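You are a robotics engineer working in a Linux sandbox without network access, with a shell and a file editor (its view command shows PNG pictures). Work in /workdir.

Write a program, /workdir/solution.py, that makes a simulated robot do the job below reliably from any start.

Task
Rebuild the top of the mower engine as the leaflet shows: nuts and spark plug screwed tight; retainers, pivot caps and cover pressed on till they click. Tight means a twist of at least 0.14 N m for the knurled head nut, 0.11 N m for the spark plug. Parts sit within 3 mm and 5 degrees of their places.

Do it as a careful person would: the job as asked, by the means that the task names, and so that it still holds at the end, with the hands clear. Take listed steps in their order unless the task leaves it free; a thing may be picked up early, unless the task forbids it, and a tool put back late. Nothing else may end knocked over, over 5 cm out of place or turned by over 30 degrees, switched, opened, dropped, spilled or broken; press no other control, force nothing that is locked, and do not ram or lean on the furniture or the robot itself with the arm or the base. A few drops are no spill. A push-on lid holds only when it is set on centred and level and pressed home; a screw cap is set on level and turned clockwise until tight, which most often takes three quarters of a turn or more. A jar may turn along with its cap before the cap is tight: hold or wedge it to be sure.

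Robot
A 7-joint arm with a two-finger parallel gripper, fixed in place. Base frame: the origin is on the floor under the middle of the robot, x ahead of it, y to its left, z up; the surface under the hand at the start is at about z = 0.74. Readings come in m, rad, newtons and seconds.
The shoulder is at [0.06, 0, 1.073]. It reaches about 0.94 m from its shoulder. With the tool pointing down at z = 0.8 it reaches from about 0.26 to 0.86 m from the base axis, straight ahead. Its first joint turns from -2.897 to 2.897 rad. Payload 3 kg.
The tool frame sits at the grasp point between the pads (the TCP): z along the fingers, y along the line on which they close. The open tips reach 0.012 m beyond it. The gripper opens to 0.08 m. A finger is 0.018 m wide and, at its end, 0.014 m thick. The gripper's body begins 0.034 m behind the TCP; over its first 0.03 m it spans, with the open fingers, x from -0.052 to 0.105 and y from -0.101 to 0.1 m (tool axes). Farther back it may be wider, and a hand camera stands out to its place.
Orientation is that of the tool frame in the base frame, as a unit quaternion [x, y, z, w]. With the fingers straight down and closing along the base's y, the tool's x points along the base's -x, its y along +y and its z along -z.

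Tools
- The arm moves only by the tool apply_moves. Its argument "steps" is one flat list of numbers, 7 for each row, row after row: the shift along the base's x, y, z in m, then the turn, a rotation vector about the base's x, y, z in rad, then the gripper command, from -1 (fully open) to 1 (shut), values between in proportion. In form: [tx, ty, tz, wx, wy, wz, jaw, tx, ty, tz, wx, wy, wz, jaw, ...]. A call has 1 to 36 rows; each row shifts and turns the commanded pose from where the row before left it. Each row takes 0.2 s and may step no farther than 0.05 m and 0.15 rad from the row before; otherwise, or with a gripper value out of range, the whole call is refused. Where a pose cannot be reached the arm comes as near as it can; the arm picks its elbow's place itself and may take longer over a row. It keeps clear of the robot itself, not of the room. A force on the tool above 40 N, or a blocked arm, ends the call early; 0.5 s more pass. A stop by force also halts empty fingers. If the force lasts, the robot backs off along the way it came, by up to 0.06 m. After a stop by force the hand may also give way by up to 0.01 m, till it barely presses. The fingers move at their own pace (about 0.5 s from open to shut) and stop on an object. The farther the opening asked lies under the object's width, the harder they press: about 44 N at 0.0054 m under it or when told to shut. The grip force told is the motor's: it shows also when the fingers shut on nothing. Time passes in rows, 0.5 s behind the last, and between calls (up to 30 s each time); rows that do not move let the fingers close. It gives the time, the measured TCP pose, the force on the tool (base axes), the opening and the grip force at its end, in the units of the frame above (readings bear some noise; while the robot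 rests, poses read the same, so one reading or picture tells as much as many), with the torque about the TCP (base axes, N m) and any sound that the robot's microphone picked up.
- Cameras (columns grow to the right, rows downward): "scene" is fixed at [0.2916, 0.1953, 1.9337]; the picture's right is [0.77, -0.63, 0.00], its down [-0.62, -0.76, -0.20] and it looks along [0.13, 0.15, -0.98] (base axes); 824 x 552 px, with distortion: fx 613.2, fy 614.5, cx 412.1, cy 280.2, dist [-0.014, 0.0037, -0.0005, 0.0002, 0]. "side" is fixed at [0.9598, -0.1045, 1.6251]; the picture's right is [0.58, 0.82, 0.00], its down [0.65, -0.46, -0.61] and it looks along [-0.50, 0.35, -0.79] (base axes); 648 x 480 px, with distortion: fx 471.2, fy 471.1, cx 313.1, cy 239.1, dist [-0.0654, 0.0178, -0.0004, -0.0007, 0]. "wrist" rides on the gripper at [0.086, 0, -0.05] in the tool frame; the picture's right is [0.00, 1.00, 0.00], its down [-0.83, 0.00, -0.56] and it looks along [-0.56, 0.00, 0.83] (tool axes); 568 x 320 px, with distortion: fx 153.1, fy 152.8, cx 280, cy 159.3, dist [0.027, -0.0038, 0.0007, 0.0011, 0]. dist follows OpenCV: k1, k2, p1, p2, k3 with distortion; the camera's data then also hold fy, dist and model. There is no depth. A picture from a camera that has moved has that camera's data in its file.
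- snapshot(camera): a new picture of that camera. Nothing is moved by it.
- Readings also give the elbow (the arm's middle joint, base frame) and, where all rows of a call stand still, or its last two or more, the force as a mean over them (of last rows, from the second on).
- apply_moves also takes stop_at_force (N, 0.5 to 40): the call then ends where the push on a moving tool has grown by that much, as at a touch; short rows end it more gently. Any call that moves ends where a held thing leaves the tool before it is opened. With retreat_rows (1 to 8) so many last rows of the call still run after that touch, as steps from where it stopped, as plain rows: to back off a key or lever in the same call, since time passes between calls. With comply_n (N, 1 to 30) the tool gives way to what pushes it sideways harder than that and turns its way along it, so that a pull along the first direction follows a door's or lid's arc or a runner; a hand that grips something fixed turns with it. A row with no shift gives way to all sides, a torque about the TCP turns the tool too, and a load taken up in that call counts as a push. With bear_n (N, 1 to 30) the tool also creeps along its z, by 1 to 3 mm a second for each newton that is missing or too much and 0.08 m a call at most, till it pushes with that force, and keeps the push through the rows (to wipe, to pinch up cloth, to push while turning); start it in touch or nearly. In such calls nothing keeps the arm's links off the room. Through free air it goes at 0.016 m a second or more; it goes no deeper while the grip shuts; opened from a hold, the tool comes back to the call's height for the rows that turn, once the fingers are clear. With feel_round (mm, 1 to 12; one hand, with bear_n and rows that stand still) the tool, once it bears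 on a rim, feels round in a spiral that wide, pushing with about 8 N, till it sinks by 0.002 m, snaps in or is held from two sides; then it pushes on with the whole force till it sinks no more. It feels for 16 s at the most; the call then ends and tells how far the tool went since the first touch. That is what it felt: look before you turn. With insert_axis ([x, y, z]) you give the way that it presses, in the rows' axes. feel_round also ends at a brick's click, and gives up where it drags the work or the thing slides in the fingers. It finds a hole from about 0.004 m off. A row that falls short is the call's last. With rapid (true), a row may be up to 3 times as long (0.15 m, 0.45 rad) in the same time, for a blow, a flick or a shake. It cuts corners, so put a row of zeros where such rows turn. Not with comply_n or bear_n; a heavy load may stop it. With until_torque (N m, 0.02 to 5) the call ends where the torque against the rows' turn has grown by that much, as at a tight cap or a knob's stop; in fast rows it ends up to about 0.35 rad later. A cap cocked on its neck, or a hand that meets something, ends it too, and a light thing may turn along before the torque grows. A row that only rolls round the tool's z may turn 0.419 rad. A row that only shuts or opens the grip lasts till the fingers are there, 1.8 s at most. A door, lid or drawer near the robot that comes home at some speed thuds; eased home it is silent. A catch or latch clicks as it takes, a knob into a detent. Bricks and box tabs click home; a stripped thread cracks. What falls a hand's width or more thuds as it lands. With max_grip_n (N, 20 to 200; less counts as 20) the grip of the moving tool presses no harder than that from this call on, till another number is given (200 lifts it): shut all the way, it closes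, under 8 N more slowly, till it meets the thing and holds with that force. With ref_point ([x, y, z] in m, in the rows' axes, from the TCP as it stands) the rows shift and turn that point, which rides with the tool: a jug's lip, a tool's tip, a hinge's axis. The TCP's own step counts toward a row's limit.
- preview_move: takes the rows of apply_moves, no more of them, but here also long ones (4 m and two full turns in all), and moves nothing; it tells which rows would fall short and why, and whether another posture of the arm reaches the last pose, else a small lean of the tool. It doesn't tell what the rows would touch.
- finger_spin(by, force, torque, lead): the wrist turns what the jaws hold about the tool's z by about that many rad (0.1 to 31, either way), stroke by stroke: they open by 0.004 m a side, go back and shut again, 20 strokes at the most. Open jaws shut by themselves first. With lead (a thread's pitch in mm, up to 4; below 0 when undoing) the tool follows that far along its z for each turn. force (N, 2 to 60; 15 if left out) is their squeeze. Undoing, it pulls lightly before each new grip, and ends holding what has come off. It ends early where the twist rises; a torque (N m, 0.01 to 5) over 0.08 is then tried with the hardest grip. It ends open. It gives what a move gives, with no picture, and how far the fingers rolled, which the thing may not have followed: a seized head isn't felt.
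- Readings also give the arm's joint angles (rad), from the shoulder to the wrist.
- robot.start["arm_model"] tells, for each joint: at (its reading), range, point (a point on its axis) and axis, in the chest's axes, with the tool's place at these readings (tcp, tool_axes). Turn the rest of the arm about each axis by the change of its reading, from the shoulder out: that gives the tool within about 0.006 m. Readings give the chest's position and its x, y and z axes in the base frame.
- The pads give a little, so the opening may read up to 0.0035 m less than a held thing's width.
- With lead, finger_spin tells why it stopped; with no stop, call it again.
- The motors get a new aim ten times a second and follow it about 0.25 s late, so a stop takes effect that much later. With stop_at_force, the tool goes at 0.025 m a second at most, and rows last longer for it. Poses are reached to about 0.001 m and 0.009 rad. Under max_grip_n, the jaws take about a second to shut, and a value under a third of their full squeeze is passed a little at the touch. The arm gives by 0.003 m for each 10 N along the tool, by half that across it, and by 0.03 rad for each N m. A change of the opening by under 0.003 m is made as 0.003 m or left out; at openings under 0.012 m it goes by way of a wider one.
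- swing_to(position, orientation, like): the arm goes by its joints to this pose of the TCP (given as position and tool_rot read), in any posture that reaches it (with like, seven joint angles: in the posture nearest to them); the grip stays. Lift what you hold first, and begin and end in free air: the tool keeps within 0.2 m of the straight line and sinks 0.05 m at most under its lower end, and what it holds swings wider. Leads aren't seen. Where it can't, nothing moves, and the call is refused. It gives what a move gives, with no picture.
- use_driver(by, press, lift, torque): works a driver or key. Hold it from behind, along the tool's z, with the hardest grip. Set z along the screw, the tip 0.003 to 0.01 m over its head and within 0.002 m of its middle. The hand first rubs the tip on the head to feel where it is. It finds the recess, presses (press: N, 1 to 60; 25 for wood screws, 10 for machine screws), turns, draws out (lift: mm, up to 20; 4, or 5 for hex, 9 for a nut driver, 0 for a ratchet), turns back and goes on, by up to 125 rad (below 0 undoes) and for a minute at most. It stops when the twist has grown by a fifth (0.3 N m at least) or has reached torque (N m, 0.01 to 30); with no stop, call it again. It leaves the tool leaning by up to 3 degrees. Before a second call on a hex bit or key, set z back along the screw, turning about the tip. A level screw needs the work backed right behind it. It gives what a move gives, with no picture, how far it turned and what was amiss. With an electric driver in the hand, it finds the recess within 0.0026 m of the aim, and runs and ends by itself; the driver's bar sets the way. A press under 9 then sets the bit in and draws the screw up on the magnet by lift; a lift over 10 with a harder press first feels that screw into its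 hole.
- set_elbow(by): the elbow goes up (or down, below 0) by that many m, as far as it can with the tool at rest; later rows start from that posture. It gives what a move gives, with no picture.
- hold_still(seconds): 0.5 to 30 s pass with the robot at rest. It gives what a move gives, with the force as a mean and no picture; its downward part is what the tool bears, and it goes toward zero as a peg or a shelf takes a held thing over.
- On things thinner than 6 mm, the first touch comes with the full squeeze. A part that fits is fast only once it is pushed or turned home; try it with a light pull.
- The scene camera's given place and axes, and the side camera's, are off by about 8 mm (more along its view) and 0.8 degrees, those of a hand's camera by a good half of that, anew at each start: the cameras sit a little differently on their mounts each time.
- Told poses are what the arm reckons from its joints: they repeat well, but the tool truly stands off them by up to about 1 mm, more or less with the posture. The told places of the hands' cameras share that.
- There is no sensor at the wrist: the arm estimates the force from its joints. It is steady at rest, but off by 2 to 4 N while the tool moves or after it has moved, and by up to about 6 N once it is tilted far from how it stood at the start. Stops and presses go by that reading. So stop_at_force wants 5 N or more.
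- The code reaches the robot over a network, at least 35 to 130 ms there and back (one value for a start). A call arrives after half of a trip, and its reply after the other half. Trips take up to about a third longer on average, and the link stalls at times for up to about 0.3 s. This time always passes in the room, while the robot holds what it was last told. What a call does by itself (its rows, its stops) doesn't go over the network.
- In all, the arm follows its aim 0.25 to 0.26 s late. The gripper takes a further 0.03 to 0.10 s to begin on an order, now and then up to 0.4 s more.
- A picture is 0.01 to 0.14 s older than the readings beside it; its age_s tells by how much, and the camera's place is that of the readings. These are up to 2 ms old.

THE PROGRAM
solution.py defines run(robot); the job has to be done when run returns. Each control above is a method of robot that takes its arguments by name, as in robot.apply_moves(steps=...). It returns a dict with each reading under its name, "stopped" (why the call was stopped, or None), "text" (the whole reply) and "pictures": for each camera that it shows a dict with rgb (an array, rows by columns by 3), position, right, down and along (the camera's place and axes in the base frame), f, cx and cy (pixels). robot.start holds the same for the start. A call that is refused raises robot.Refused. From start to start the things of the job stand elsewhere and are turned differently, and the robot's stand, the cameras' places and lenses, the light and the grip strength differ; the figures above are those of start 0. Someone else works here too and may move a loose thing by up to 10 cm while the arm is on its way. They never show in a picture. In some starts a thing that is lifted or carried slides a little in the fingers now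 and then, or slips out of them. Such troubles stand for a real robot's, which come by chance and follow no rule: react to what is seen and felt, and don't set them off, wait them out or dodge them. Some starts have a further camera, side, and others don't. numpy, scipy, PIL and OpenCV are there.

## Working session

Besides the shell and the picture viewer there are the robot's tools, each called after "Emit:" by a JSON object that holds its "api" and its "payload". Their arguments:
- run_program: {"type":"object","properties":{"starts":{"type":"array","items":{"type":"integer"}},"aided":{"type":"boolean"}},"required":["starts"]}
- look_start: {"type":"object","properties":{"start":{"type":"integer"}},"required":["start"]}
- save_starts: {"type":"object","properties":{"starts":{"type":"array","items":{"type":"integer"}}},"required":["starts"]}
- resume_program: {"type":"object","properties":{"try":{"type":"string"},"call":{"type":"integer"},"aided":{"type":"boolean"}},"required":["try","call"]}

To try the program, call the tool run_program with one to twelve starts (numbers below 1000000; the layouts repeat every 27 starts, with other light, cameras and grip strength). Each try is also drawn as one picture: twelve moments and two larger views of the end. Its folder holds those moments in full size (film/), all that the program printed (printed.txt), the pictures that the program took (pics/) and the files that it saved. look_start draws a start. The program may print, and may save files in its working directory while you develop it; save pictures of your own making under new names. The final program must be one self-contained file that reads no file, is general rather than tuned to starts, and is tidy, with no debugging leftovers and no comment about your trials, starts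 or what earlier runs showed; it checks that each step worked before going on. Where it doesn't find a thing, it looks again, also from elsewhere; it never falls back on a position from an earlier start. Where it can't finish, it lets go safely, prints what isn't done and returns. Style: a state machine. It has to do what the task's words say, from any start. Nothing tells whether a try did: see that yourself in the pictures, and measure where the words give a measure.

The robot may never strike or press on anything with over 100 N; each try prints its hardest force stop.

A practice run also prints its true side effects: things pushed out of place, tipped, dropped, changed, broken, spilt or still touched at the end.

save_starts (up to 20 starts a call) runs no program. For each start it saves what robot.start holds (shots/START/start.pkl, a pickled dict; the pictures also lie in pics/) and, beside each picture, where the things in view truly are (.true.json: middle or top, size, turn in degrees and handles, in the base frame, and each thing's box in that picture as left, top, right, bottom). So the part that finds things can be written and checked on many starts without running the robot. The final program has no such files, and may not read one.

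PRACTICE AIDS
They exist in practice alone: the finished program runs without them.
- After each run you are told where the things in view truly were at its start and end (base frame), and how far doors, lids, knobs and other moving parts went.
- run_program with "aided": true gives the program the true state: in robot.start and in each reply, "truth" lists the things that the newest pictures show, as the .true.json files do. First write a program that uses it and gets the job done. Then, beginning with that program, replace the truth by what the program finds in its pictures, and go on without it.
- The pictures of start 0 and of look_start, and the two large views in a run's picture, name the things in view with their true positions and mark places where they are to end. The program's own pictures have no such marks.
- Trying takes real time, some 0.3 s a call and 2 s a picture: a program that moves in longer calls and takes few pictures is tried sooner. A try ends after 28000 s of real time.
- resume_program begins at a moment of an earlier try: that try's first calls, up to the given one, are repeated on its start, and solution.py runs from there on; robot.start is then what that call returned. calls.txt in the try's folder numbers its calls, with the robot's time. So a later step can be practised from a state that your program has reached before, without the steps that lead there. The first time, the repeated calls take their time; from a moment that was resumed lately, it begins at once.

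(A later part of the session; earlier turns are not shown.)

```bash
cd /workdir; cat src/e_parts.py; cat src/f_find.py
```

```text
# ------------------------------------------------------------------------------------------------
# The engine and its parts. Round parts have their origin at the foot of their axis; the block,
# the gasket and the head have it on their top face.
# ------------------------------------------------------------------------------------------------

TABLE_GUESS = 0.74
DECK = 160.0        # the block's top face over the table
STUDS = [(-48, 33), (48, 33), (48, -33), (-48, -33)]
SIDES = (16, -16)   # x of the two valves, rocker posts and push rods
POST_Y, ROD_Y, PLUG_Y = 27, 54, -34
ROD_LENGTH = 126
ROD_SLOTS = (0, 55)     # x of the holder's two holes for the rods
HOLDER_TOP = 24
ROD_END = ((3, ROD_LENGTH - 3), (2.1, ROD_LENGTH - 0.9), (0.8, ROD_LENGTH))


def deck_drawing(eye):
    return np.vstack([frame(-60, 60, -49, 69, 0, 12, 10), circle(0, 0, 0, 18.5, 20, 1)]
                     + [circle(x, ROD_Y, 0, 3.5, 8, 1) for x in SIDES]
                     + [flanks(x, y, 3.7, 8, 40, eye, 4) for x, y in STUDS])


def gasket_drawing(eye):
    holes = np.vstack([circle(0, 0, 0, 33, 24, 0)] + [circle(x, y, 0, 4.4, 8, 0) for x, y in STUDS]
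                      + [circle(x, ROD_Y, 0, 4.2, 6, 0) for x in SIDES])
    holes[:, 3:6] *= -1
    rows = np.vstack([rounded(-60, 60, -49, 69, 0, 12, 10), holes])
    rows[np.sum(rows[:, 3:6] * (eye - rows[:, :3]), 1) > 0, 2] = -1.5
    return rows


def stand_drawing(eye):
    return np.vstack([frame(30, 40, -40, 60, -1.5, 2, 12, -1), frame(-40, -30, -40, 60, -1.5, 2, 12, -1),
                      line((-28, 2, -8.5), (28, 2, -8.5), (0, -1, 0), 8, -1),
                      line((-28, 18, -8.5), (28, 18, -8.5), (0, 1, 0), 8, -1)])


def head_drawing(eye):
    return np.vstack([frame(-60, 60, -49, 67, 0, 12, 8), circle(0, PLUG_Y, 0, 7.2, 14, 1),
                      frame(-29.5, 29.5, -13.5, 67.5, 10, 3, 6)]
                     + [circle(x, y, 0, 4.35, 8, 1) for x, y in STUDS])


def head_holes_drawing(eye):
    return np.vstack([circle(0, PLUG_Y, 0, 7.2, 20, 1)] + [circle(x, ROD_Y, 0, 3.7, 16, 1) for x in SIDES])


def silhouette(*bodies, spacing=3.0):
    return lambda eye: outline(bodies, eye, spacing)


rod_top_drawing = silhouette(turned((3, ROD_LENGTH - 20), *ROD_END), spacing=2)


def past_rod_drawing(eye):
    """Edges that would show if the rod went on beyond its top."""
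    return flanks(0, 0, 3, ROD_LENGTH + 2, ROD_LENGTH + 10, eye, 4)


def rod_tip_drawing(eye):
    arc = np.linspace(0, 1.4, 5)
    rows = outline([turned((3, 70), *zip(3 * np.cos(arc), 3 - 3 * np.sin(arc)))], eye, 0.7)
    return rows[(rows[:, 2] < 3.5) | (rows[:, 2] < 40) & (np.arange(len(rows)) % 6 == 0)]


def whole_rod_drawing(eye, sign=0, hidden=0):
    """With more weight on the ends; hidden is the length that is left out at the foot."""
    rows = outline([turned(*ROD_END, *[(radius, ROD_LENGTH - z) for radius, z in ROD_END])], eye, 0.7, sign)
    ends = abs(rows[:, 2] - ROD_LENGTH / 2) > ROD_LENGTH / 2 - 3
    return rows[(ends | (np.arange(len(rows)) % 6 == 0)) & (rows[:, 2] > hidden - 1)]


def bore_ends(radius, bottom, top, eye, count):
    """Those mouths of a bore along z that face the eye."""
    return [circle(0, 0, z, radius, count, 1) for z, side in ((top, 1), (bottom, -1))
            if side * unit(eye - z * UP)[2] > 0.2]


def nut_drawing(eye):
    return np.vstack([outline([turned((10, 0), (10, 2.6)), turned((8.8, 2.6), (8.8, 17))], eye, 3),
                      *bore_ends(4.2, 0.3, 17.3, eye, 12)])


def retainer_drawing(eye):
    return np.vstack([outline([turned((9.8, 0), (10.1, 8))], eye, 3), *bore_ends(3, 0, 8, eye, 10)])


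def holder_drawing(eye):
    return np.vstack([frame(-80, 80, -30, 30, HOLDER_TOP, 2, 8), circle(-55, 0, HOLDER_TOP, 7, 16, 1)])


def leaflet_drawing(eye):
    return np.vstack([line((-210, 0, 3), (210, 0, 3), (0, -1, 0), 30, 0)]
                     + [line((x, 10, 17), (x, 75, 130), (np.sign(x), 0, 0), 10, 0) for x in (-216, 216)])


def upright(radius, bottom, top, x=0, y=0):
    return (x, y, bottom), (x, y, top), radius


def box(x0, x1, y0, y1, z0, z1, corner=0):
    return (x0 + corner, y0 + corner, z0), (x1 - corner, y1 - corner, z1), corner


def at(x=0.0, y=0.0, z=0.0, R=np.eye(3)):
    return Pose(np.array([x, y, z]) * MM, R)


@dataclass(eq=False)
class Kind:
    name: str
    count: int
    drawing: object
    boxes: list             # (low corner, high corner, swelling) of the solids that cover it
    colour: str = ""        # its patch of colour as it lies on the table: half sizes and height
    half: tuple = ()
    level: float = 8.0
    rest: Pose = field(default_factory=at)      # its frame in that of the patch, on the table
    ways: int = 1           # in how many ways round the patch can be read
    righted: "Kind" = None  # if it has fallen over: what it is once it is tipped up by a quarter turn

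    @property
    def round(self):
        return len(self.half) == 1

    @property
    def proper(self):
        return self.righted.proper if self.righted else self

    @property
    def core(self):
        """Points round its largest solid, a little inside it."""
        low, high, radius = max(self.boxes, key=lambda b: np.prod(np.subtract(b[1], b[0]) + [2 * b[2], 2 * b[2], 0]))
        return np.vstack([ring(*corner, max(radius - 1.5, 0), 8) for corner in box_points(low, high)])


BLOCK = Kind("block", 1, deck_drawing,
             [box(-122, 122, -83.5, 107.5, -160, -142), box(-46, 41, -80, 104, -142, -137),
              box(-46, 41, -63, 87, -142, -105), box(-80, 87, -59, 83, -142, -58, 8),
              box(66, 76, -65, 89, -142, -55), box(-88, 94, -16, 40, -128, -72),
              box(-115, 130, -1, 25, -113, -87), box(-62, 62, -52, 72, -58, 0, 10)]
             + [upright(4, 0, 44, x, y) for x, y in STUDS])
LEAFLET = Kind("leaflet", 1, leaflet_drawing,
               [box(-218, 218, 15.2 * k - 3, 190, 26.6 * k, 26.6 * k + 27) for k in range(10)])
HEAD = Kind("head", 1, head_drawing,
            [box(-60, 60, -49, 69, -34, 0, 10), box(-29.5, 29.5, -13.5, 67.5, 0, 10)]
            + [upright(r, z0, z1, x, y) for x in SIDES
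               for y, r, z0, z1 in ((POST_Y, 6.4, 0, 30), (POST_Y, 3.75, 30, 46), (0, 4.5, 0, 29))],
            "grey", (60, 59), 34, at(0, -9, 34), 4)
GASKET = Kind("gasket", 1, gasket_drawing, [box(-60, 60, -49, 69, -1.5, 0, 10)],
              "copper", (60, 59), 15, at(0, -10, 15.3), 4)
STAND = Kind("gasket's stand", 1, stand_drawing,
             [box(x - 6, x + 6, -42, 62, -15.3, -1.5) for x in (-35, 35)] + [box(-50, 60, 1, 19, -15.3, -8)])
COVER = Kind("cover", 1, silhouette(slab(-33.2, 33.2, -44.4, 44.4, 0, 55, 2), turned((9, 55), (9, 69)), spacing=5),
             [box(-33.2, 33.2, -44.4, 44.4, 0, 55), upright(9, 55, 69)], "black", (33, 44), 45, ways=4)
HOLDER = Kind("rod holder", 1, holder_drawing, [box(-80, 80, -30, 30, 0, HOLDER_TOP)],
              "pale", (80, 30), HOLDER_TOP, ways=2)
ROD = Kind("push rod", 2, silhouette(turned((3, 25), *ROD_END), spacing=2), [upright(3, 0, ROD_LENGTH)])
ROCKER_BODY = np.vstack([box_points((-x, -y, 0), (x, y, z)) for x, y, z in (
    (8, 10, 9), (7.7, 20, 7), (7.4, 29.4, 4.2), (6.2, 32, 3.4), (3.6, 33, 3))])
ROCKER = Kind("rocker", 2, silhouette(ROCKER_BODY, spacing=4),
              [box(-8, 8, -33, 33, 0, 10)], "black", (8, 33))
PLUG = Kind("spark plug", 1,
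            silhouette(turned((6.5, 0), (6.5, 12)), turned((9, 12), (9, 17)), turned((10.8, 17), (10.8, 32)),
                       turned((6.7, 32), (5.7, 62)), turned((3, 62), (3, 70))),
            [upright(6.5, 0, 12), upright(11.5, 12, 32), upright(6.7, 32, 70)],
            "grey", (8, 33), 10, at(0, 35, 10, turn([1, 0, 0], 90 * DEG)), 2)
NUT = Kind("nut", 4, nut_drawing, [upright(10, 0, 18)], "brass", (9.5,))
SPRING = Kind("spring", 2, silhouette(turned((8.6, 0), (9.6, 1), (9.6, 19), (8.6, 20))),
              [upright(10, 0, 20)], "blue", (10,))
RETAINER = Kind("retainer", 2, retainer_drawing, [upright(10, 0, 8)], "grey", (10.5,))
CAP = Kind("pivot cap", 2, silhouette(turned((5.8, 0), (5.8, 6.2)),
                                      turned((7.2, 6.2), (7.2, 14), (6.5, 14.8)), spacing=2.5),
           [upright(7.3, 0, 15.5)], "red", (7.3,))
LOOSE = (HEAD, GASKET, COVER, ROCKER, PLUG, NUT, SPRING, CAP, RETAINER)


def lying(kind, half, height, middle, tilt=90, yaw=0):
    """The kind on its side, with its top toward the patch's -y."""
    R = turn([1, 0, 0], tilt * DEG) @ turn(UP, yaw * DEG)
    return replace(kind, half=half, rest=at(z=height, R=R) @ at(z=-middle), ways=1, righted=kind)


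def upside_down(kind, height):
    """The lying kind, tipped over once more."""
    R = turn([1, 0, 0], 180 * DEG) @ turn(UP, 90 * DEG * (not kind.proper.round))
    return replace(kind, half=kind.proper.half[::-1], rest=at(z=height, R=R), righted=kind)


LYING_NUT = lying(NUT, (9, 9), 9.4, 9, 94)
LYING_CAP = lying(CAP, (7, 7.5), 7.2, 8.5)
LYING_ROCKER = lying(ROCKER, (33, 5), 8, 5, yaw=90)
LYING_COVERS = (lying(COVER, (33.2, 28), 44.4, 27.5), lying(COVER, (44.4, 28), 33.2, 27.5, yaw=90))
UPTURNED_COVERS = (replace(lying(COVER, (33.2, 44), 41.5, 27.5, 180), righted=LYING_COVERS[0]),
                   replace(lying(COVER, (33.2, 50), 40.8, 27.5, 159.5), righted=LYING_COVERS[0]),
                   replace(lying(COVER, (44.4, 42), 39.2, 27.5, 151.7, 90), righted=LYING_COVERS[1]))
FALLEN = (LYING_NUT, LYING_CAP, LYING_ROCKER, lying(SPRING, (9.6, 10), 9.6, 10), lying(RETAINER, (10, 4), 10, 4),
          *LYING_COVERS, *UPTURNED_COVERS,
          upside_down(LYING_NUT, 17.3), upside_down(LYING_CAP, 14.8), upside_down(LYING_ROCKER, 9))
LYING_ROD = replace(lying(ROD, (3, 63), 3, 63), drawing=whole_rod_drawing, colour="black")


@dataclass(eq=False)
class Thing:
    kind: Kind
    pose: Pose

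    @property
    def solids(self):
        return [Solid(self.pose, *shape) for shape in self.kind.boxes]

    @property
    def patch(self):
        return self.pose @ self.kind.rest.inverse()


def solids_of(things):
    return [solid for thing in things for solid in thing.solids]


# ------------------------------------------------------------------------------------------------
# Finding things
# ------------------------------------------------------------------------------------------------

def find_deck(view, table):
    """The pose of the block's top face, known by the dark disc of its piston, or None."""
    sheet = Sheet([view], np.r_[view.camera.p[:2], table + DECK * MM], 460, 2.0)
    light = sheet.blend(lambda v: v.tint[..., 2])
    radius = np.linalg.norm(sheet.offsets(45), axis=-1)
    disc = radius < 46
    pattern = np.interp(radius, [17, 20, 31, 35], [-1.0, -0.55, -0.55, 0.0])
    pattern = np.float32((pattern - pattern[disc].mean()) * disc)
    mean, seen = sheet.mean(light, disc)
    spread = np.maximum(sheet.mean(light ** 2, disc)[0] - mean ** 2, 0) + 1e-3
    score = cv2.filter2D(light, -1, pattern) / np.sqrt(spread * np.sum(pattern ** 2) * disc.sum())
    score *= (seen > 0.99) & (sheet.mean(sheet.share("grey", "black"), disc)[0] > 0.8)
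    if score.max() < 0.6:
        return None
    middle = sheet.point(*np.unravel_index(score.argmax(), score.shape))
    poses = [Pose.flat(*middle, yaw * DEG) for yaw in range(0, 360, 3)]
    rows = np.vstack([frame(-60, 60, -49, 69, 0, 12, 10)] + [circle(x, ROD_Y, 0, 3.5, 8, 1) for x in SIDES])
    found = fit([view], deck_drawing, poses[np.argmax(contrast(view, poses, rows))], FLAT_ANY_HEIGHT)
    return found.pose if found.match > 0.5 else None


def aim_at_deck(view, deck):
    """The Fit whose mount makes the room's camera see the deck where it is known to be."""
    view.mount = np.zeros(6)
    poses = [deck.shifted(shift * MM) for shift in lattice(*[np.arange(-45, 46, 1.5)] * 2, (0,), 0)[:, :3]]
    seen = poses[np.argmax(contrast(view, poses, deck_drawing(deck.local(view.camera.p))))]
    view.mount[3:] = np.cross(*unit(view.told.local([seen.p, deck.p])))
    return fit([view], deck_drawing, deck, np.zeros(6), (2, 1.5, 1.5), calibrate=True)


class Table:
    """The table's top within reach: all but stretches without wood that are wider than any part."""

    def __init__(self, views, deck, shoulder):
        self.top = deck(z=-DECK)[2]
        self.sheet = Sheet(views, deck(z=-DECK), 800, 4.0, Thing(BLOCK, deck).solids)
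        bare = self.sheet.share("wood", "shade", "pale") < 0.5
        wide = ndimage.distance_transform_edt(bare, self.sheet.step) > 75
        self.inland = np.minimum(ndimage.distance_transform_edt(~wide, self.sheet.step) - 75,
                                 980 - np.linalg.norm((self.sheet.points - shoulder)[..., :2], axis=-1) / MM)

    def margin(self, points):
        """How far (mm) the points lie inside the table's top."""
        return self.sheet.read(self.inland, points, -1)


def find_leaflet(table, deck):
    """The leaflet on its stand, known by the long edge between its paper and the table, or None."""
    sheet = table.sheet
    allowed = np.all(abs(deck.local(sheet.points) - [0, 175, -DECK]) < [550, 275, 1], -1)
    paper, wood = sheet.share("grey", "black"), sheet.share("wood", "shade", "pale")
    offsets, found = sheet.offsets(250), []
    for yaw in deck.yaw + np.arange(-45, 46, 2) * DEG:
        x, y, _ = np.moveaxis(offsets @ turn(UP, yaw), -1, 0)
        score = (allowed * sheet.mean(paper, (abs(x) < 212) & (abs(y - 16) < 12))[0]
                 * sheet.mean(wood, (abs(x) < 216) & (abs(y + 12) < 8))[0]
                 * (1 + sheet.mean(wood, (abs(abs(x) - 232) < 10) & (abs(y - 6) < 10))[0]) / 2)
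        found.append((score.max(), Pose(sheet.point(*np.unravel_index(score.argmax(), score.shape)),
                                        turn(UP, yaw))))
    score, pose = max(found, key=lambda pair: pair[0])
    return Thing(LEAFLET, fit(sheet.views, leaflet_drawing, pose, FLAT).pose) if score > 0.55 else None


def patches(sheet, kind, table):
    """(score, pose on the table) where a patch of the kind's colour and shape stands out."""
    own, wood = sheet.share(kind.colour), sheet.share("wood", "shade", "pale")
    allowed = table.margin(sheet.points) > 8
    margin = 2 + 0.1 * min(kind.half)
    offsets = sheet.offsets(np.linalg.norm(kind.half) + 3 * margin + 6)
    best, best_yaw = np.zeros_like(own), np.zeros_like(own)
    for yaw in [0] if kind.round else np.arange(0, np.pi, min(12 * DEG, 8 / max(kind.half))):
        local = abs(offsets @ turn(UP, yaw))[..., :2]
        out = np.linalg.norm(local, axis=-1) - kind.half if kind.round else (local - kind.half).max(-1)
        inner, outer = (out < -margin / 2) & (out > -22), (out > margin) & (out < 2 * margin + 4)
        inside, seen = sheet.mean(own, inner)
        score = ((inside - sheet.mean(own, outer)[0]) * (seen > 0.5) * allowed
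                 * np.interp(sheet.mean(wood, outer)[0], [0.4, 0.72], [0, 1]))
        best_yaw[score > best] = yaw
        best = np.maximum(best, score)
    for _ in range(kind.count + 2):
        cell = np.unravel_index(best.argmax(), best.shape)
        if best[cell] > 0.35:
            yield best[cell], Pose.flat(*sheet.point(*cell)[:2], table.top, best_yaw[cell])
        cv2.circle(best, (int(cell[1]), int(cell[0])), int(max(*kind.half, 16) / sheet.step), 0, -1)


def nearest_views(views, point, hiding, count):
    """The closest few views that have the point in sight."""
    clear = [view for view in views
             if view.sample(view.clear_of(hiding), view.pixels(point[None]))[0] > 0.99]
    return sorted(clear, key=lambda view: np.linalg.norm(view.camera.p - point))[:count]


def find_things(views, wanted, known, table, middle, half):
    """Things lying on the table round middle, beside the known ones; wanted has counts by kind."""
    found = []
    for kind, count in wanted.items():
        hiding = solids_of(known + found)
        sheet = Sheet(views, np.r_[middle[:2], table.top + kind.level * MM], half,
                      2.5 if min(kind.half) < 12 else 5.0, hiding)
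        rated = []
        for score, patch in patches(sheet, kind, table):
            pose = patch @ kind.rest
            near = nearest_views(views, patch(z=kind.level), hiding, 3)
            if near and not kind.round:
                best = pinpoint(near, Thing(kind, pose), 16 if kind is PLUG else 6)
                score, pose = score * min(best.match / 0.7, 1), best.pose
            rated.append((score, Thing(kind, pose)))
        rated.sort(key=lambda pair: -pair[0])
        found += [thing for score, thing in rated[:count] if score > 0.4]
    return found


def odd_patches(views, kind, known, table, middle, half):
    """Things of the kind that would account for patches that are neither wood nor known, the likeliest first."""
    sheet = Sheet(views, np.r_[middle[:2], table.top + min(kind.level, 20) * MM], half, 2.5, solids_of(known))
    odd = (sheet.seen - sheet.share("wood", "shade", "pale")) * (table.margin(sheet.points) > 8)
    labels, count = ndimage.label(cv2.GaussianBlur(np.float32(odd), (0, 0), 1) > 0.45)
    own, sizes, rated = sheet.share(kind.colour), np.sort(np.resize(kind.half, 2)), []
    for label in range(1, count + 1):
        points = sheet.points[labels == label]
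        if len(points) > 12:
            spread, axes = np.linalg.eigh(np.cov(points[:, :2].T / MM))
            unlike = abs(np.log((1.8 * np.sqrt(abs(spread)) + 1) / sizes)).sum() + 1 - own[labels == label].mean()
            patch = Pose.flat(*points.mean(0)[:2], table.top, np.arctan2(*axes[::-1, 0]))
            rated.append((unlike, Thing(kind, patch @ kind.rest)))
    return [thing for unlike, thing in sorted(rated, key=lambda pair: pair[0]) if unlike < 1.8]


def colour_share(view, thing):
    """How much of what shows inside the thing's outline has the thing's colour."""
    mask = np.zeros_like(view.open)
    view.paint(mask, thing.pose.points(thing.kind.core), 1.0)
    mask *= view.open
    colours = ("grey", "black") if thing.kind is PLUG else (thing.kind.colour,)
    return np.sum(mask * view.coloured(*colours)) / (mask.sum() + 1)


def pinpoint(views, thing, reach=8, ways=None):
    """The best fit of the thing's drawing within reach (mm) of where it is thought to be."""
    kind, ways, fits = thing.kind, ways or thing.kind.ways, []
    small = min(kind.half) < 12
    shifts = lattice(*[np.arange(-reach, reach + 1, 1.0 if kind.round else 2.0)] * 2, (0,), 0)[:, :3]
    slews = np.arange(-reach - 4, reach + 5, 4) * DEG if small and not kind.round else [0]
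    for way in range(ways):
        patch = thing.patch.moved(yaw=2 * np.pi * way / ways)
        slewed = [patch.moved(yaw=slew) @ kind.rest for slew in slews]
        poses = [pose.shifted(shift * MM) for pose in slewed for shift in shifts]
        score = sum(contrast(view, poses, kind.drawing((patch @ kind.rest).local(view.camera.p)), kind.colour)
                    for view in views)
        found = fit(views, kind.drawing, poses[np.argmax(score)], ROUND if kind.round else FLAT,
                    (3, 2, 1.5) if small else (6, 4, 3, 2, 1.5))
        fits.append((found.match + score.max() / len(views) + 0.04 * (way == 0), found))
    return max(fits, key=lambda pair: pair[0])[1]


def pinpoint_rod(view, pose):
    """The fit of a rod that stands loosely in its holder; one picture tells only where its top is."""
    across = unit(np.cross(view.camera.p - pose.p, UP))
    poses = [Pose(pose.p + foot * across * MM, turn(np.cross(UP, top - foot * across), 1 / ROD_LENGTH) @ pose.R)
             for foot in np.arange(-6, 7, 2) for top in lattice(*[np.arange(-12, 12.1, 1.5)] * 2, (0,), 0)[:, :3]]
    eye = pose.local(view.camera.p)
    score = contrast(view, poses, ROD.drawing(eye)) + (contrast(view, poses, rod_top_drawing(eye))
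                                                       - contrast(view, poses, past_rod_drawing(eye))) / 2
    found = fit([view], ROD.drawing, poses[np.argmax(score)], (0.002, 0.002, 0, 0.03, 0.03, 0), (3, 2, 1.5))
    return replace(found, pose=Pose(found.pose(z=ROD_LENGTH), pose.R).moved(z=-ROD_LENGTH))


def thin_lines(view):
    """How much each pixel looks like a thin line of steel, and the rays to the ends of such lines."""
    steel = cv2.GaussianBlur(view.tint @ np.float32([0, 1, -0.6]), (0, 0), 0.7)
    ridge = np.minimum(cv2.morphologyEx(steel, cv2.MORPH_TOPHAT, np.ones((9, 9))) / 0.3, 1) * view.open
    lines = cv2.HoughLinesP(np.uint8(ridge > 0.5), 1, DEG, 18, minLineLength=18, maxLineGap=3)
    return ridge, np.zeros((0, 2, 3)) if lines is None else view.rays(lines).reshape(-1, 2, 3)


def rod_guesses(views, known, table):
    """Yields further rods, the likeliest first, that would account for thin lines in several pictures."""
    views = [view.without(solids_of(thing for thing in known if thing.kind is not HOLDER)) for view in views]
    lines, ends = {view: thin_lines(view) for view in views}, np.zeros((0, 2, 3))
    for a, b in itertools.permutations(views, 2):
        rays, planes = lines[a][1], np.cross(lines[b][1][:, 0], lines[b][1][:, 1])
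        depths = planes @ (b.camera.p - a.camera.p) / (rays @ planes.T + 1e-12)
        pairs = (a.camera.p + rays[:, None] * np.moveaxis(depths, 2, 1)[..., None]).reshape(-1, 2, 3)
        pairs = pairs[(abs(np.linalg.norm(pairs[:, 1] - pairs[:, 0], axis=1) / MM - 100) < 38)
                      & (abs((pairs[..., 2] - table.top) / MM - 75) < 82).all(1)]
        ends = np.vstack([ends, pairs, pairs[:, ::-1]])[:30000]
    if not len(ends):
        return
    points = ends[:, :1] + unit(ends[:, 1:] - ends[:, :1]) * np.linspace(0, ROD_LENGTH, 21)[:, None] * MM
    pixels = {view: view.pixels(points) for view in views}
    score = (sum(view.sample(lines[view][0], pixels[view]).mean(1) for view in views)
             / (sum(view.sample(view.open, pixels[view]).mean(1) for view in views) + 1))
    rods = solids_of(thing for thing in known if thing.kind.proper is ROD)
    score *= np.maximum(*(room(rods, points[:, [k]], np.zeros(1)) for k in (5, 15))) > 8
    score *= table.margin(points[:, 10]) > 0
    while score.max() > 0.42:
        best = points[score.argmax()]
        note("rod guess", score=score.max())
        yield rod_between(*sorted(best[[0, -1]], key=lambda end: end[2]))
        score[np.linalg.norm(points[:, 10] - best[10], axis=1) < 60 * MM] = 0


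def rod_between(low, high):
    """The rod, standing or lying, that has these ends."""
    axis = unit(high - low)
    across = unit(np.cross(UP, axis) + [1e-9, 0, 0])
    return Thing(ROD if axis[2] > 0.75 else LYING_ROD, Pose(low, np.c_[across, np.cross(axis, across), axis]))


def fit_rod(views, rod, freedom):
    """The fit of a rod, which may show lighter or darker than what is behind it."""
    drawings = [partial(whole_rod_drawing, sign=sign, hidden=25 * (rod.kind is ROD)) for sign in (0, 1)]
    poses = [rod.pose.moved(x, 0, z) for x in np.arange(-6, 7, 1.5) for z in np.arange(-21, 22, 1.5)]
    eyes = {view: rod.pose.local(view.camera.p) for view in views}
    score = sum(contrast(view, poses, drawings[0](eye)) - contrast(view, poses, past_rod_drawing(eye)) / 2
                for view, eye in eyes.items())
    return max((fit(views, drawing, poses[np.argmax(score)], freedom, (4, 3, 2, 1.5, 1.5)) for drawing in drawings),
               key=lambda found: found.match)


def recognise(views, thing):
    """(rating, the thing as it is seen): whether it stands as it should, or how it has fallen."""
    proper, rated = thing.kind.proper, []
    for kind in [proper] + [kind for kind in FALLEN if kind.proper is proper]:
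        found = pinpoint(views, Thing(kind, thing.patch @ kind.rest), 12, 1 if kind.round else 12)
        note("form", kind.name, tilt=kind.rest.tilt / DEG, match=found.match, seen=found.seen)
        rated.append((found.match + 0.06 * (kind is proper) - max(0.4 - found.seen, 0), Thing(kind, found.pose)))
    return max(rated, key=lambda pair: pair[0])
```

```bash
cd /workdir; sed -n 1,110p src/h_plan.py; cat src/g_arm.py; cat tmp/hook_retainer.py; cat tmp/s7.py
```

```text
# ------------------------------------------------------------------------------------------------
# Grasps
# ------------------------------------------------------------------------------------------------

@dataclass(eq=False)
class Grasp:
    tool: Pose          # the tool in the thing's frame before the jaws close ...
    held: Pose          # ... and after they have pulled the thing straight
    width: float
    opening: float
    cost: float = 0.0


@dataclass
class Seat:
    """A place where the jaws can close on a thing, in the frame of its patch on the table."""
    width: float
    tips: float         # height of the finger tips, and the highest that still gives a hold
    highest: float
    yaws: tuple
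    ys: tuple = (0,)
    spare: float = 9.0
    skew: float = 0.0   # degrees by which the closing jaws may turn the thing
    cost: float = 0.0
    floor: float = 0.0  # height of what lies under the finger tips
    x: float = 0.0

    def grasp(self, kind, y, yaw, pitch, skew=0.0, roll=0.0, aside=0.0, spare=None, along=None):
        opening = min(self.width / np.cos(skew) + 18 * abs(np.tan(skew)) + (spare or self.spare), 80)
        along = np.clip(pitch / (6 * DEG), -3.5, 3.5) if along is None else along
        height = max(self.tips, self.floor + 2 + (9 - along * np.sign(pitch)) * np.sin(abs(pitch))
                     + (opening / 2 + 14 + abs(aside)) * np.sin(abs(roll)))
        if height + self.width / 2 * np.sin(abs(roll)) > self.highest:
            return None
        frame = kind.rest.inverse() @ at(self.x, y, height)
        held = frame @ at(R=pointing(yaw, pitch)) @ at(-along, 0, -12)
        tool = (frame @ at(R=pointing(yaw + skew, pitch) @ turn([1, 0, 0], roll))
                @ at(-along, aside, -12))
        return Grasp(tool, held, self.width, opening,
                     self.cost + (abs(pitch) / 2 + abs(skew) / 3 + abs(roll)) / DEG + abs(y - self.ys[0]) / 3)


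ANY_YAW, ACROSS, ALONG = tuple(range(0, 360, 15)), (90, 270), (0, 180)
SEATS = {
    HEAD: [Seat(59, 35.5, 40, ACROSS, (1,), 15, floor=33.7)],
    COVER: [Seat(66.4, 38, 45, ACROSS, (0,), 14), Seat(18, 58, 63, ANY_YAW, (0,), 14, 8, 10, 55)],
    ROCKER: [Seat(16, 2, 7, ACROSS, (0, -12, 12, -23, 23), skew=40),
             Seat(66, 2, 7, ALONG, spare=14, skew=14, cost=10)],
    PLUG: [Seat(13, 3, 8.5, ACROSS, (-10, -20, -30, 33), 11, 35, 10), Seat(23, 3, 8.5, ACROSS, (12,), 9, 30, 10),
           Seat(70, 3, 8.5, ALONG, spare=10, cost=30)],
    ROD: [Seat(6, ROD_LENGTH - 14, ROD_LENGTH, ACROSS, spare=14),
          Seat(6, ROD_LENGTH - 14, ROD_LENGTH, ANY_YAW, spare=14, cost=15)],
    LYING_ROD: [Seat(6, 1.8, 5, ACROSS, (0, -25, 25, -50, 50), 14, 25, floor=-0.2)],
    NUT: [Seat(18, 6, 13, ANY_YAW, spare=10)],
    SPRING: [Seat(20, 11, 14, ANY_YAW)],
    RETAINER: [Seat(20, 2, 5.8, ANY_YAW)],
    CAP: [Seat(14.6, 7.5, 12, ANY_YAW)],
}
SEATS |= {kind: [Seat(2 * kind.half[0], 3, 8, ANY_YAW if kind.round else ACROSS, spare=12, skew=10),
                 Seat(2 * kind.half[-1], 3, 8, ALONG, spare=12, skew=10, cost=10)] for kind in FALLEN}
SEATS |= {kind: [Seat(55, top - 12, top - 5, ALONG, spare=16)] for kind, top in zip(LYING_COVERS, (88.8, 66.4))}
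SEATS |= {kind: [Seat(2.8, 54, 58, ACROSS, (5,), 18, x=side * (kind.half[0] - 1.4)) for side in (1, -1)]
          for kind in UPTURNED_COVERS}


def plain_grasps(kind, seats=None, pitches=(0, -10, 10, -20, 18, -30, -40)):
    grasps = [seat.grasp(kind, y, yaw * DEG, pitch * DEG) for seat in seats or SEATS[kind]
              for y in seat.ys for yaw in seat.yaws for pitch in pitches]
    return [grasp for grasp in grasps if grasp]


def mounting_grasps(kind):
    """The holds from which a thing can be put in its place."""
    if kind is PLUG:
        tools = [PLUG.rest.inverse() @ at(0, -13, 16.5, pointing(-90 * DEG, -pitch * DEG)) for pitch in (35, 42, 28)]
        return [Grasp(tool, tool, 13, 24, 7 * k) for k, tool in enumerate(tools)]
    if kind is ROD:
        return plain_grasps(kind)
    return plain_grasps(kind, [replace(SEATS[kind][0], ys=SEATS[kind][0].ys[:1])], (0,))


def tipping_grasps(kind):
    """The holds from which a fallen thing can be tipped so far that it falls into its next rest."""
    if kind is LYING_ROD:
        seat, = SEATS[kind]
        holds = [seat.grasp(kind, y, 90 * DEG, pitch * DEG, along=0) for y in (-48, -35) for pitch in (0, 10, 18)]
        ends = [kind.rest.inverse().moved(yaw=yaw) @ kind.rest for yaw in (0, np.pi)]
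        return [replace(hold, tool=end @ hold.tool, cost=3 * k) for k, hold in enumerate(holds) if hold for end in ends]
    if kind in LYING_COVERS:
        knob = Seat(18, kind.rest.p[2] / MM - 8, 45, ACROSS, spare=14)
        return [knob.grasp(kind, -34, 270 * DEG, pitch * DEG, along=0) for pitch in (-48, -55)]
    if kind in UPTURNED_COVERS:
        return [wall.grasp(kind, *wall.ys, 90 * DEG, kind.rest.tilt - pitch * DEG, along=0)
                for wall in SEATS[kind] for pitch in (140, 133)]
    held = kind.righted.rest.inverse() @ at(0, 0, 18, pointing(270 * DEG, 25 * DEG))
    width, ahead = 2 * kind.half[0], 4 if kind.proper.round and not kind.round else 2
    yaws = ANY_YAW if kind.round else ACROSS if kind.righted.righted else (270,)
    return [Grasp(kind.rest.inverse() @ at(z=16.5).moved(yaw=yaw * DEG) @ at(ahead, R=pointing(0, pitch * DEG)),
                  held, width, min(width + 12, 80), pitch + 42) for yaw in yaws for pitch in (-42, -37)]


def makeshift_grasp(kind, genes):
    """A skewed, leant and lopsided hold from nine numbers between 0 and 1; None if it is no hold."""
    seat = SEATS[kind][int(genes[0] * len(SEATS[kind]))]
    pitch, skew, roll, aside, spare, along = 2 * genes[3:9] - 1
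    spare = 5.5 + abs(spare) * (seat.spare - 5.5)
    yaw = 360 * genes[2] if kind.round else seat.yaws[int(genes[2] * len(seat.yaws))]
    return seat.grasp(kind, seat.ys[int(genes[1] * len(seat.ys))], yaw * DEG, (40 * pitch - 12) * DEG,
                      skew * seat.skew * DEG, roll * 16 * DEG * (kind.proper not in (HEAD, COVER)),
                      aside * (spare / 2 - 1.5), spare, 4 * along)
# ------------------------------------------------------------------------------------------------
# Moving
# ------------------------------------------------------------------------------------------------

def between(a, b, step, angle):
    """Evenly spaced poses from a (left out) to b, at most step (mm) and angle apart."""
    shift, twist = b.p - a.p, rotvec(b.R @ a.R.T)
    count = int(np.ceil(max(np.linalg.norm(shift) / (step * MM), np.linalg.norm(twist) / angle, 1e-6)))
    return [Pose(a.p + shift * k / count, turn(twist, k / count) @ a.R) for k in range(1, count + 1)]


class Arm:
    """The robot's controls in terms of poses and millimetres, and its latest readings."""

    SHUT = 0.0

    def __init__(self, robot):
        self.robot = robot
        self.chain = Chain(robot.start)
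        self.mount = np.zeros(6)
        self.read(robot.start)
        self.aim, self.aim_known = self.pose, False
        self.opening = min(self.gap, 80.0) if robot.start["grip_force"] < 3 else self.SHUT
        self.eye = self.pose.inverse() @ View(robot.snapshot(camera="wrist")["pictures"]["wrist"]).told

    def read(self, reply):
        self.reply, self.chain.effort = reply, 0
        self.pose = Pose(reply["position"], Rotation.from_quat(reply["tool_rot"]).as_matrix())
        self.joints = np.array(reply["joint angles"])
        self.gap = reply["finger_gap"] / MM
        self.force = np.array(reply.get("mean force", reply["ft_force"]))
        self.twist = reply["wrist_torque"][2]
        self.stopped = reply["stopped"] or any("out of reach" in name for name in reply)
        self.stalled = "torque grew" in str(self.stopped)
        self.dropped = "left the tool" in str(self.stopped)
        self.snapped = any(word in str(reply.get("heard", "")) for word in ("snap", "click"))

    def send(self, stops, **options):
        """Runs one row for each (pose, opening); False if the robot stopped short."""
        for first in range(0, len(stops), 36):
            steps = []
            for pose, opening in stops[first:first + 36]:
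                steps += [*(pose.p - self.aim.p), *rotvec(pose.R @ self.aim.R.T), 1 - opening / 40]
                self.aim, self.opening = pose, opening
            try:
                self.read(self.robot.apply_moves(steps=[float(v) for v in steps], **options))
            except self.robot.Refused as refusal:
                self.aim, self.aim_known = self.pose, False
                raise Trouble(f"a move was refused ({refusal})") from refusal
            if self.stopped or "bear_n" in options:
                self.aim, self.aim_known = self.pose, False
            if self.stopped:
                return False
        return True

    def follow(self, poses, step=40.0, **options):
        """Goes along straight lines through the poses; False if the robot stopped short."""
        rows = [self.aim]
        for pose in poses:
            rows += between(rows[-1], pose, step, 0.14) + [pose]
        return self.send([(pose, self.opening) for pose in rows[1:] + rows[-1:]], **options)

    def glide(self, *poses, step=40.0):
        """Goes through free air."""
        if not self.follow(poses, step):
            raise Trouble("the load slipped out of the fingers" if self.dropped else "the arm was stopped on its way")
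        self.learn()

    def learn(self):
        """Learns from the readings of a free tool where the commanded pose stands."""
        shift, twist = self.pose.p - self.aim.p, rotvec(self.pose.R @ self.aim.R.T)
        if np.linalg.norm(shift) > 20 * MM:
            self.aim = self.pose
            raise Trouble("the arm fell short of its goal")
        gain = 0.4 if self.aim_known and np.linalg.norm(shift) < 2 * MM else 1.0
        self.aim = Pose(self.aim.p + gain * shift, turn(twist, gain) @ self.aim.R)
        self.aim_known = True

    def settle(self, pose, step=40.0):
        """Glides to the pose and corrects what is left."""
        for _ in range(3):
            self.glide(pose, step=step)
            if (np.linalg.norm(self.pose.p - pose.p) < 0.55 * MM
                    and np.linalg.norm(rotvec(self.pose.R @ pose.R.T)) < 0.009):
                break

    def touch(self, pose, newtons=6.0, careful=100.0):
        """Goes toward the pose, most slowly for the last stretch (mm); True if it met something."""
        left = self.aim.p - pose.p
        near = pose.shifted(left * min(1, careful * MM / (np.linalg.norm(left) + 1e-9)))
        rows = between(self.aim, near, 5, 0.1) + between(near, pose, 2.4, 0.1) + [pose] * 2
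        return not self.send([(row, self.opening) for row in rows], stop_at_force=newtons)

    def press(self, newtons, rows=10, **options):
        """Bears on the work along the fingers; True if it was heard to click home."""
        self.send([(self.aim, self.opening)] * rows, bear_n=newtons, **options)
        return self.snapped

    def rolls(self, start, angle, opening):
        """Rows that turn an upright tool about its own axis and let it come to rest."""
        count = int(abs(angle) / 0.4) + 1
        return [(start.spun(angle * min(k, count) / count), opening) for k in range(1, count + 2)]

    def centred(self, pose):
        """The pose, shifted toward where the fixed thing between the jaws has drawn the tool."""
        across = self.pose.R[:, 1] * [1, 1, 0]
        return pose.shifted(across * (across @ (self.pose.p - pose.p)) / 2)

    def swing(self, pose, joints):
        """Goes to the pose by the joints; False if the robot finds no way."""
        try:
            self.read(self.robot.swing_to(
                position=pose.p.tolist(), orientation=Rotation.from_matrix(pose.R).as_quat().tolist(),
                like=joints.tolist()))
        except self.robot.Refused:
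            return False
        self.aim, self.aim_known = self.pose, False
        if self.stopped:
            raise Trouble("a swing was stopped")
        return True

    def grip(self, opening, **options):
        self.send([(self.aim, float(np.clip(opening, 0, 80)))], **options)

    def look(self):
        picture = self.robot.snapshot(camera="wrist")["pictures"]["wrist"]
        return View(picture, self.mount, self.pose, self.gap)

    def overview(self):
        return View(self.robot.snapshot(camera="scene")["pictures"]["scene"])

    def viewpoint(self, target, yaw, pitch, distance):
        """The tool pose that has the target in the middle of the picture, distance (mm) away."""
        R = pointing(yaw, pitch)
        return Pose(target - R @ self.eye(0, 0, distance), R)


job.on_locate(); job.on_survey()
def tell(t):
    tr=job.arm.robot.r.snapshot(camera='wrist').get('truth') or []
    tr=[x for x in tr if apart(np.array(x['centre']),t.patch.p)<25]
    note('TRUTH',t.kind.name,'seen tilt %.0f'%(t.kind.rest.tilt/DEG),[(x['name'],x.get('tilt'),round(apart(np.array(x['centre']),t.patch.p),1)) for x in tr])
kind=RETAINER; done=0
for trial in range(4):
  try:
    if done: break
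    checkpoint(job)
    for thing in [t for t in job.loose if t.kind is kind]:
        if job.pick(thing,plain_grasps(kind,None,(18,))): break
    else: note('NOPICK',kind.name); break
    job.rise()
    for poses in job.free_places(kind):
        spot=job.planner.first([Pose(p.p+UP*h,pointing(p.yaw,-(66+2*trial)*DEG)) for h in (.03,.04,.05,.06,.07,.08) for p in poses],40,job.load)
        if spot: break
    note('height',z=(spot.pose.p[2]-job.level)*1e3)
    job.travel(spot)
    lost=job.let_go(min(job.arm.gap+14,80)); job.rise()
    lost.pose=Pose.flat(*lost.patch.p[:2],job.level,lost.patch.yaw)@lost.kind.rest
    job.loose.append(lost); job.search(lost); tell(lost)
    for _ in range(4):
        if not lost.kind.righted: break
        done=1
        try:
            if not job.tip_up(lost): job.relocate(lost)
        except Trouble as e:
            note('TROUBLE',e); job.get_clear()
            if job.load: job.set_aside()
        lost=job.loose[-1]; tell(lost)
  except Trouble as e:
    note('TROUBLE',e); job.get_clear()
    if job.load: job.put_down(lambda t:True)
job.rise()
job.state=State.DONE
import sys; sys.path.insert(0,'/workdir/dev')
from lib import *
for d in sorted(glob.glob('/workdir/runs/06[0-7]_*')):
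    if not os.path.exists(d+'/notes.txt'): continue
    N=open(d+'/notes.txt').read()
    if 'search retainer' not in N: continue
    try: V=shots(os.path.basename(d))
    except Exception as e: print(d,e); continue
    last=None; seq=[]
    for i,v in enumerate(V):
        t=sorted((x.get('tilt',0),round(x['centre'][2],3)) for x in (v.truth or []) if 'retainer' in x['name'] and x.get('tilt',0)>20)
        if t and t!=last: seq.append((i,t)); last=t
    print(os.path.basename(d),seq[:8])
```

```bash
cd /workdir; grep -h "pressed" runs/06[0-7]_*/notes.txt | grep -c "clicked=True"; grep "pressed" runs/0[56]*/notes.txt | grep -v "clicked=True" | head -30; grep -n -B6 -A8 "clicked=False" runs/067_start129/notes.txt | cut -c1-170 | head -90; grep -n "def hand_balls" -A28 src/*.py | cut -c1-170
```

```text
0
runs/050_start3/notes.txt:[779 v50 t1296] pressed above=0.20 clicked=1 force=(-4.3,-5.0,21.1)
runs/050_start6/notes.txt:[765 v49 t1322] pressed above=-1.30 clicked=1 force=(-0.72,2.6,9.0)
runs/050_start6/notes.txt:[790 v52 t1364] pressed above=-0.40 clicked=1 force=(-0.26,-1.39,10.0)
runs/050_start6/notes.txt:[907 v69 t1584] pressed above=-12.8 clicked=1 force=(-5.0,-0.94,19.3)
runs/050_start6/notes.txt:[962 v76 t1686] pressed above=-0.20 clicked=1 force=(-4.4,-3.4,21.6)
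runs/050_start6/notes.txt:[985 v79 t1732] pressed above=0.00 clicked=1 force=(-3.8,-3.0,20.4)
runs/051_start0/notes.txt:[867 v55 t1432] pressed above=0.10 clicked=1 force=(-7.5,-7.3,20.7)
runs/051_start0/notes.txt:[888 v58 t1468] pressed above=-0.40 clicked=1 force=(-1.91,-4.8,20.4)
runs/051_start0/notes.txt:[1046 v77 t1790] pressed above=0.70 clicked=1 force=(-1.20,-1.70,-2.5)
runs/051_start0/notes.txt:[1069 v80 t1823] pressed above=0.40 clicked=1 force=(-1.90,-0.80,-0.10)
runs/051_start0/notes.txt:[1092 v84 t1867] pressed above=-0.20 clicked=1 force=(-0.26,-1.20,7.8)
runs/051_start1/notes.txt:[843 v54 t1398] pressed above=-0.20 clicked=1 force=(-6.3,-2.8,21.8)
runs/051_start1/notes.txt:[864 v57 t1435] pressed above=-0.40 clicked=1 force=(1.70,-1.55,7.7)
runs/051_start1/notes.txt:[1005 v75 t1714] pressed above=-0.40 clicked=1 force=(0.65,-3.5,8.7)
runs/051_start1/notes.txt:[1032 v78 t1754] pressed above=0.00 clicked=1 force=(1.31,-3.4,8.4)
runs/051_start1/notes.txt:[1057 v81 t1802] pressed above=0.00 clicked=1 force=(0.83,-2.6,7.1)
runs/051_start2/notes.txt:[930 v60 t1543] pressed above=0.10 clicked=1 force=(-9.3,-0.26,20.6)
runs/051_start2/notes.txt:[950 v63 t1578] pressed above=-0.40 clicked=1 force=(-8.7,-1.29,20.8)
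runs/051_start7/notes.txt:[918 v52 t1495] pressed above=0.00 clicked=1 force=(-3.1,-1.79,9.3)
runs/051_start7/notes.txt:[941 v55 t1536] pressed above=0.20 clicked=1 force=(-7.5,-3.4,19.8)
runs/051_start7/notes.txt:[1109 v74 t1856] pressed above=-0.30 clicked=1 force=(-6.9,-6.3,21.4)
runs/051_start7/notes.txt:[1132 v77 t1897] pressed above=0.40 clicked=1 force=(-0.96,-3.3,9.1)
runs/054_start10/notes.txt:[851 v54 t1416] pressed above=0.10 clicked=1 force=(-1.82,2.6,7.8)
runs/054_start10/notes.txt:[876 v57 t1455] pressed above=0.30 clicked=1 force=(-8.0,5.0,21.5)
runs/054_start10/notes.txt:[1007 v74 t1698] pressed above=0.00 clicked=1 force=(-7.4,3.6,21.2)
runs/054_start10/notes.txt:[1029 v77 t1734] pressed above=0.10 clicked=1 force=(-6.5,3.2,21.3)
runs/054_start10/notes.txt:[1053 v80 t1779] pressed above=-0.60 clicked=1 force=(-4.8,3.7,20.4)
runs/054_start13/notes.txt:[1136 v86 t1941] pressed above=-4.2 clicked=1 force=(-4.7,-4.1,19.6)
runs/054_start13/notes.txt:[1177 v90 t2009] pressed above=-0.40 clicked=1 force=(-4.9,-7.6,20.8)
runs/054_start13/notes.txt:[1302 v107 t2228] pressed above=-0.40 clicked=1 force=(-3.4,-1.76,20.9)
src/b_kin.py:26:def hand_balls(gap, care):
src/b_kin.py-27-    """The hand's balls at this opening, each swollen by the room that it wants around it."""
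src/b_kin.py-28-    finger = FINGER + [0, gap / 2, 0, 1.5]
src/b_kin.py-29-    return np.vstack([finger, finger * [1, -1, 1, 1], HAND + [0, 0, 0, care]])
src/b_kin.py-30-
src/b_kin.py-31-
src/b_kin.py-32-class Chain:
src/b_kin.py-33-    """Forward and inverse kinematics from the robot's own description, for many poses at once."""
src/b_kin.py-34-
src/b_kin.py-35-    JOINT_ROOM = np.array([0.1, 0.1, 0.1, 0.1, 0.1, 0.1, 0.2])
src/b_kin.py-36-    MOST_EFFORT = 5000      # solutions that a search for one move may ask for
src/b_kin.py-37-
src/b_kin.py-38-    def __init__(self, start):
src/b_kin.py-39-        model = start["arm_model"]
src/b_kin.py-40-        chest = Pose(start["chest position"], np.transpose(start["chest axes"]))
src/b_kin.py-41-        self.at = np.array(model["at"])
src/b_kin.py-42-        self.low, self.high = np.transpose(model["range"])
src/b_kin.py-43-        self.point = chest.points(np.array(model["point"]) / MM)
src/b_kin.py-44-        self.axis = unit(np.array(model["axis"]) @ chest.R.T)
src/b_kin.py-45-        self.tool = chest @ Pose(model["tcp"], Rotation.from_matrix(
src/b_kin.py-46-            np.transpose(model["tool_axes"])).as_matrix())
src/b_kin.py-47-        self.shoulder = self.point[1]
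src/b_kin.py-48-        self.effort = 0
src/b_kin.py-49-        self.cross = np.array([np.cross(np.eye(3), a) for a in self.axis])
src/b_kin.py-50-
src/b_kin.py-51-    def azimuth(self, p):
src/b_kin.py-52-        return np.arctan2(p[..., 1] - self.shoulder[1], p[..., 0] - self.shoulder[0])
src/b_kin.py-53-
src/b_kin.py-54-    def radius(self, p):
```

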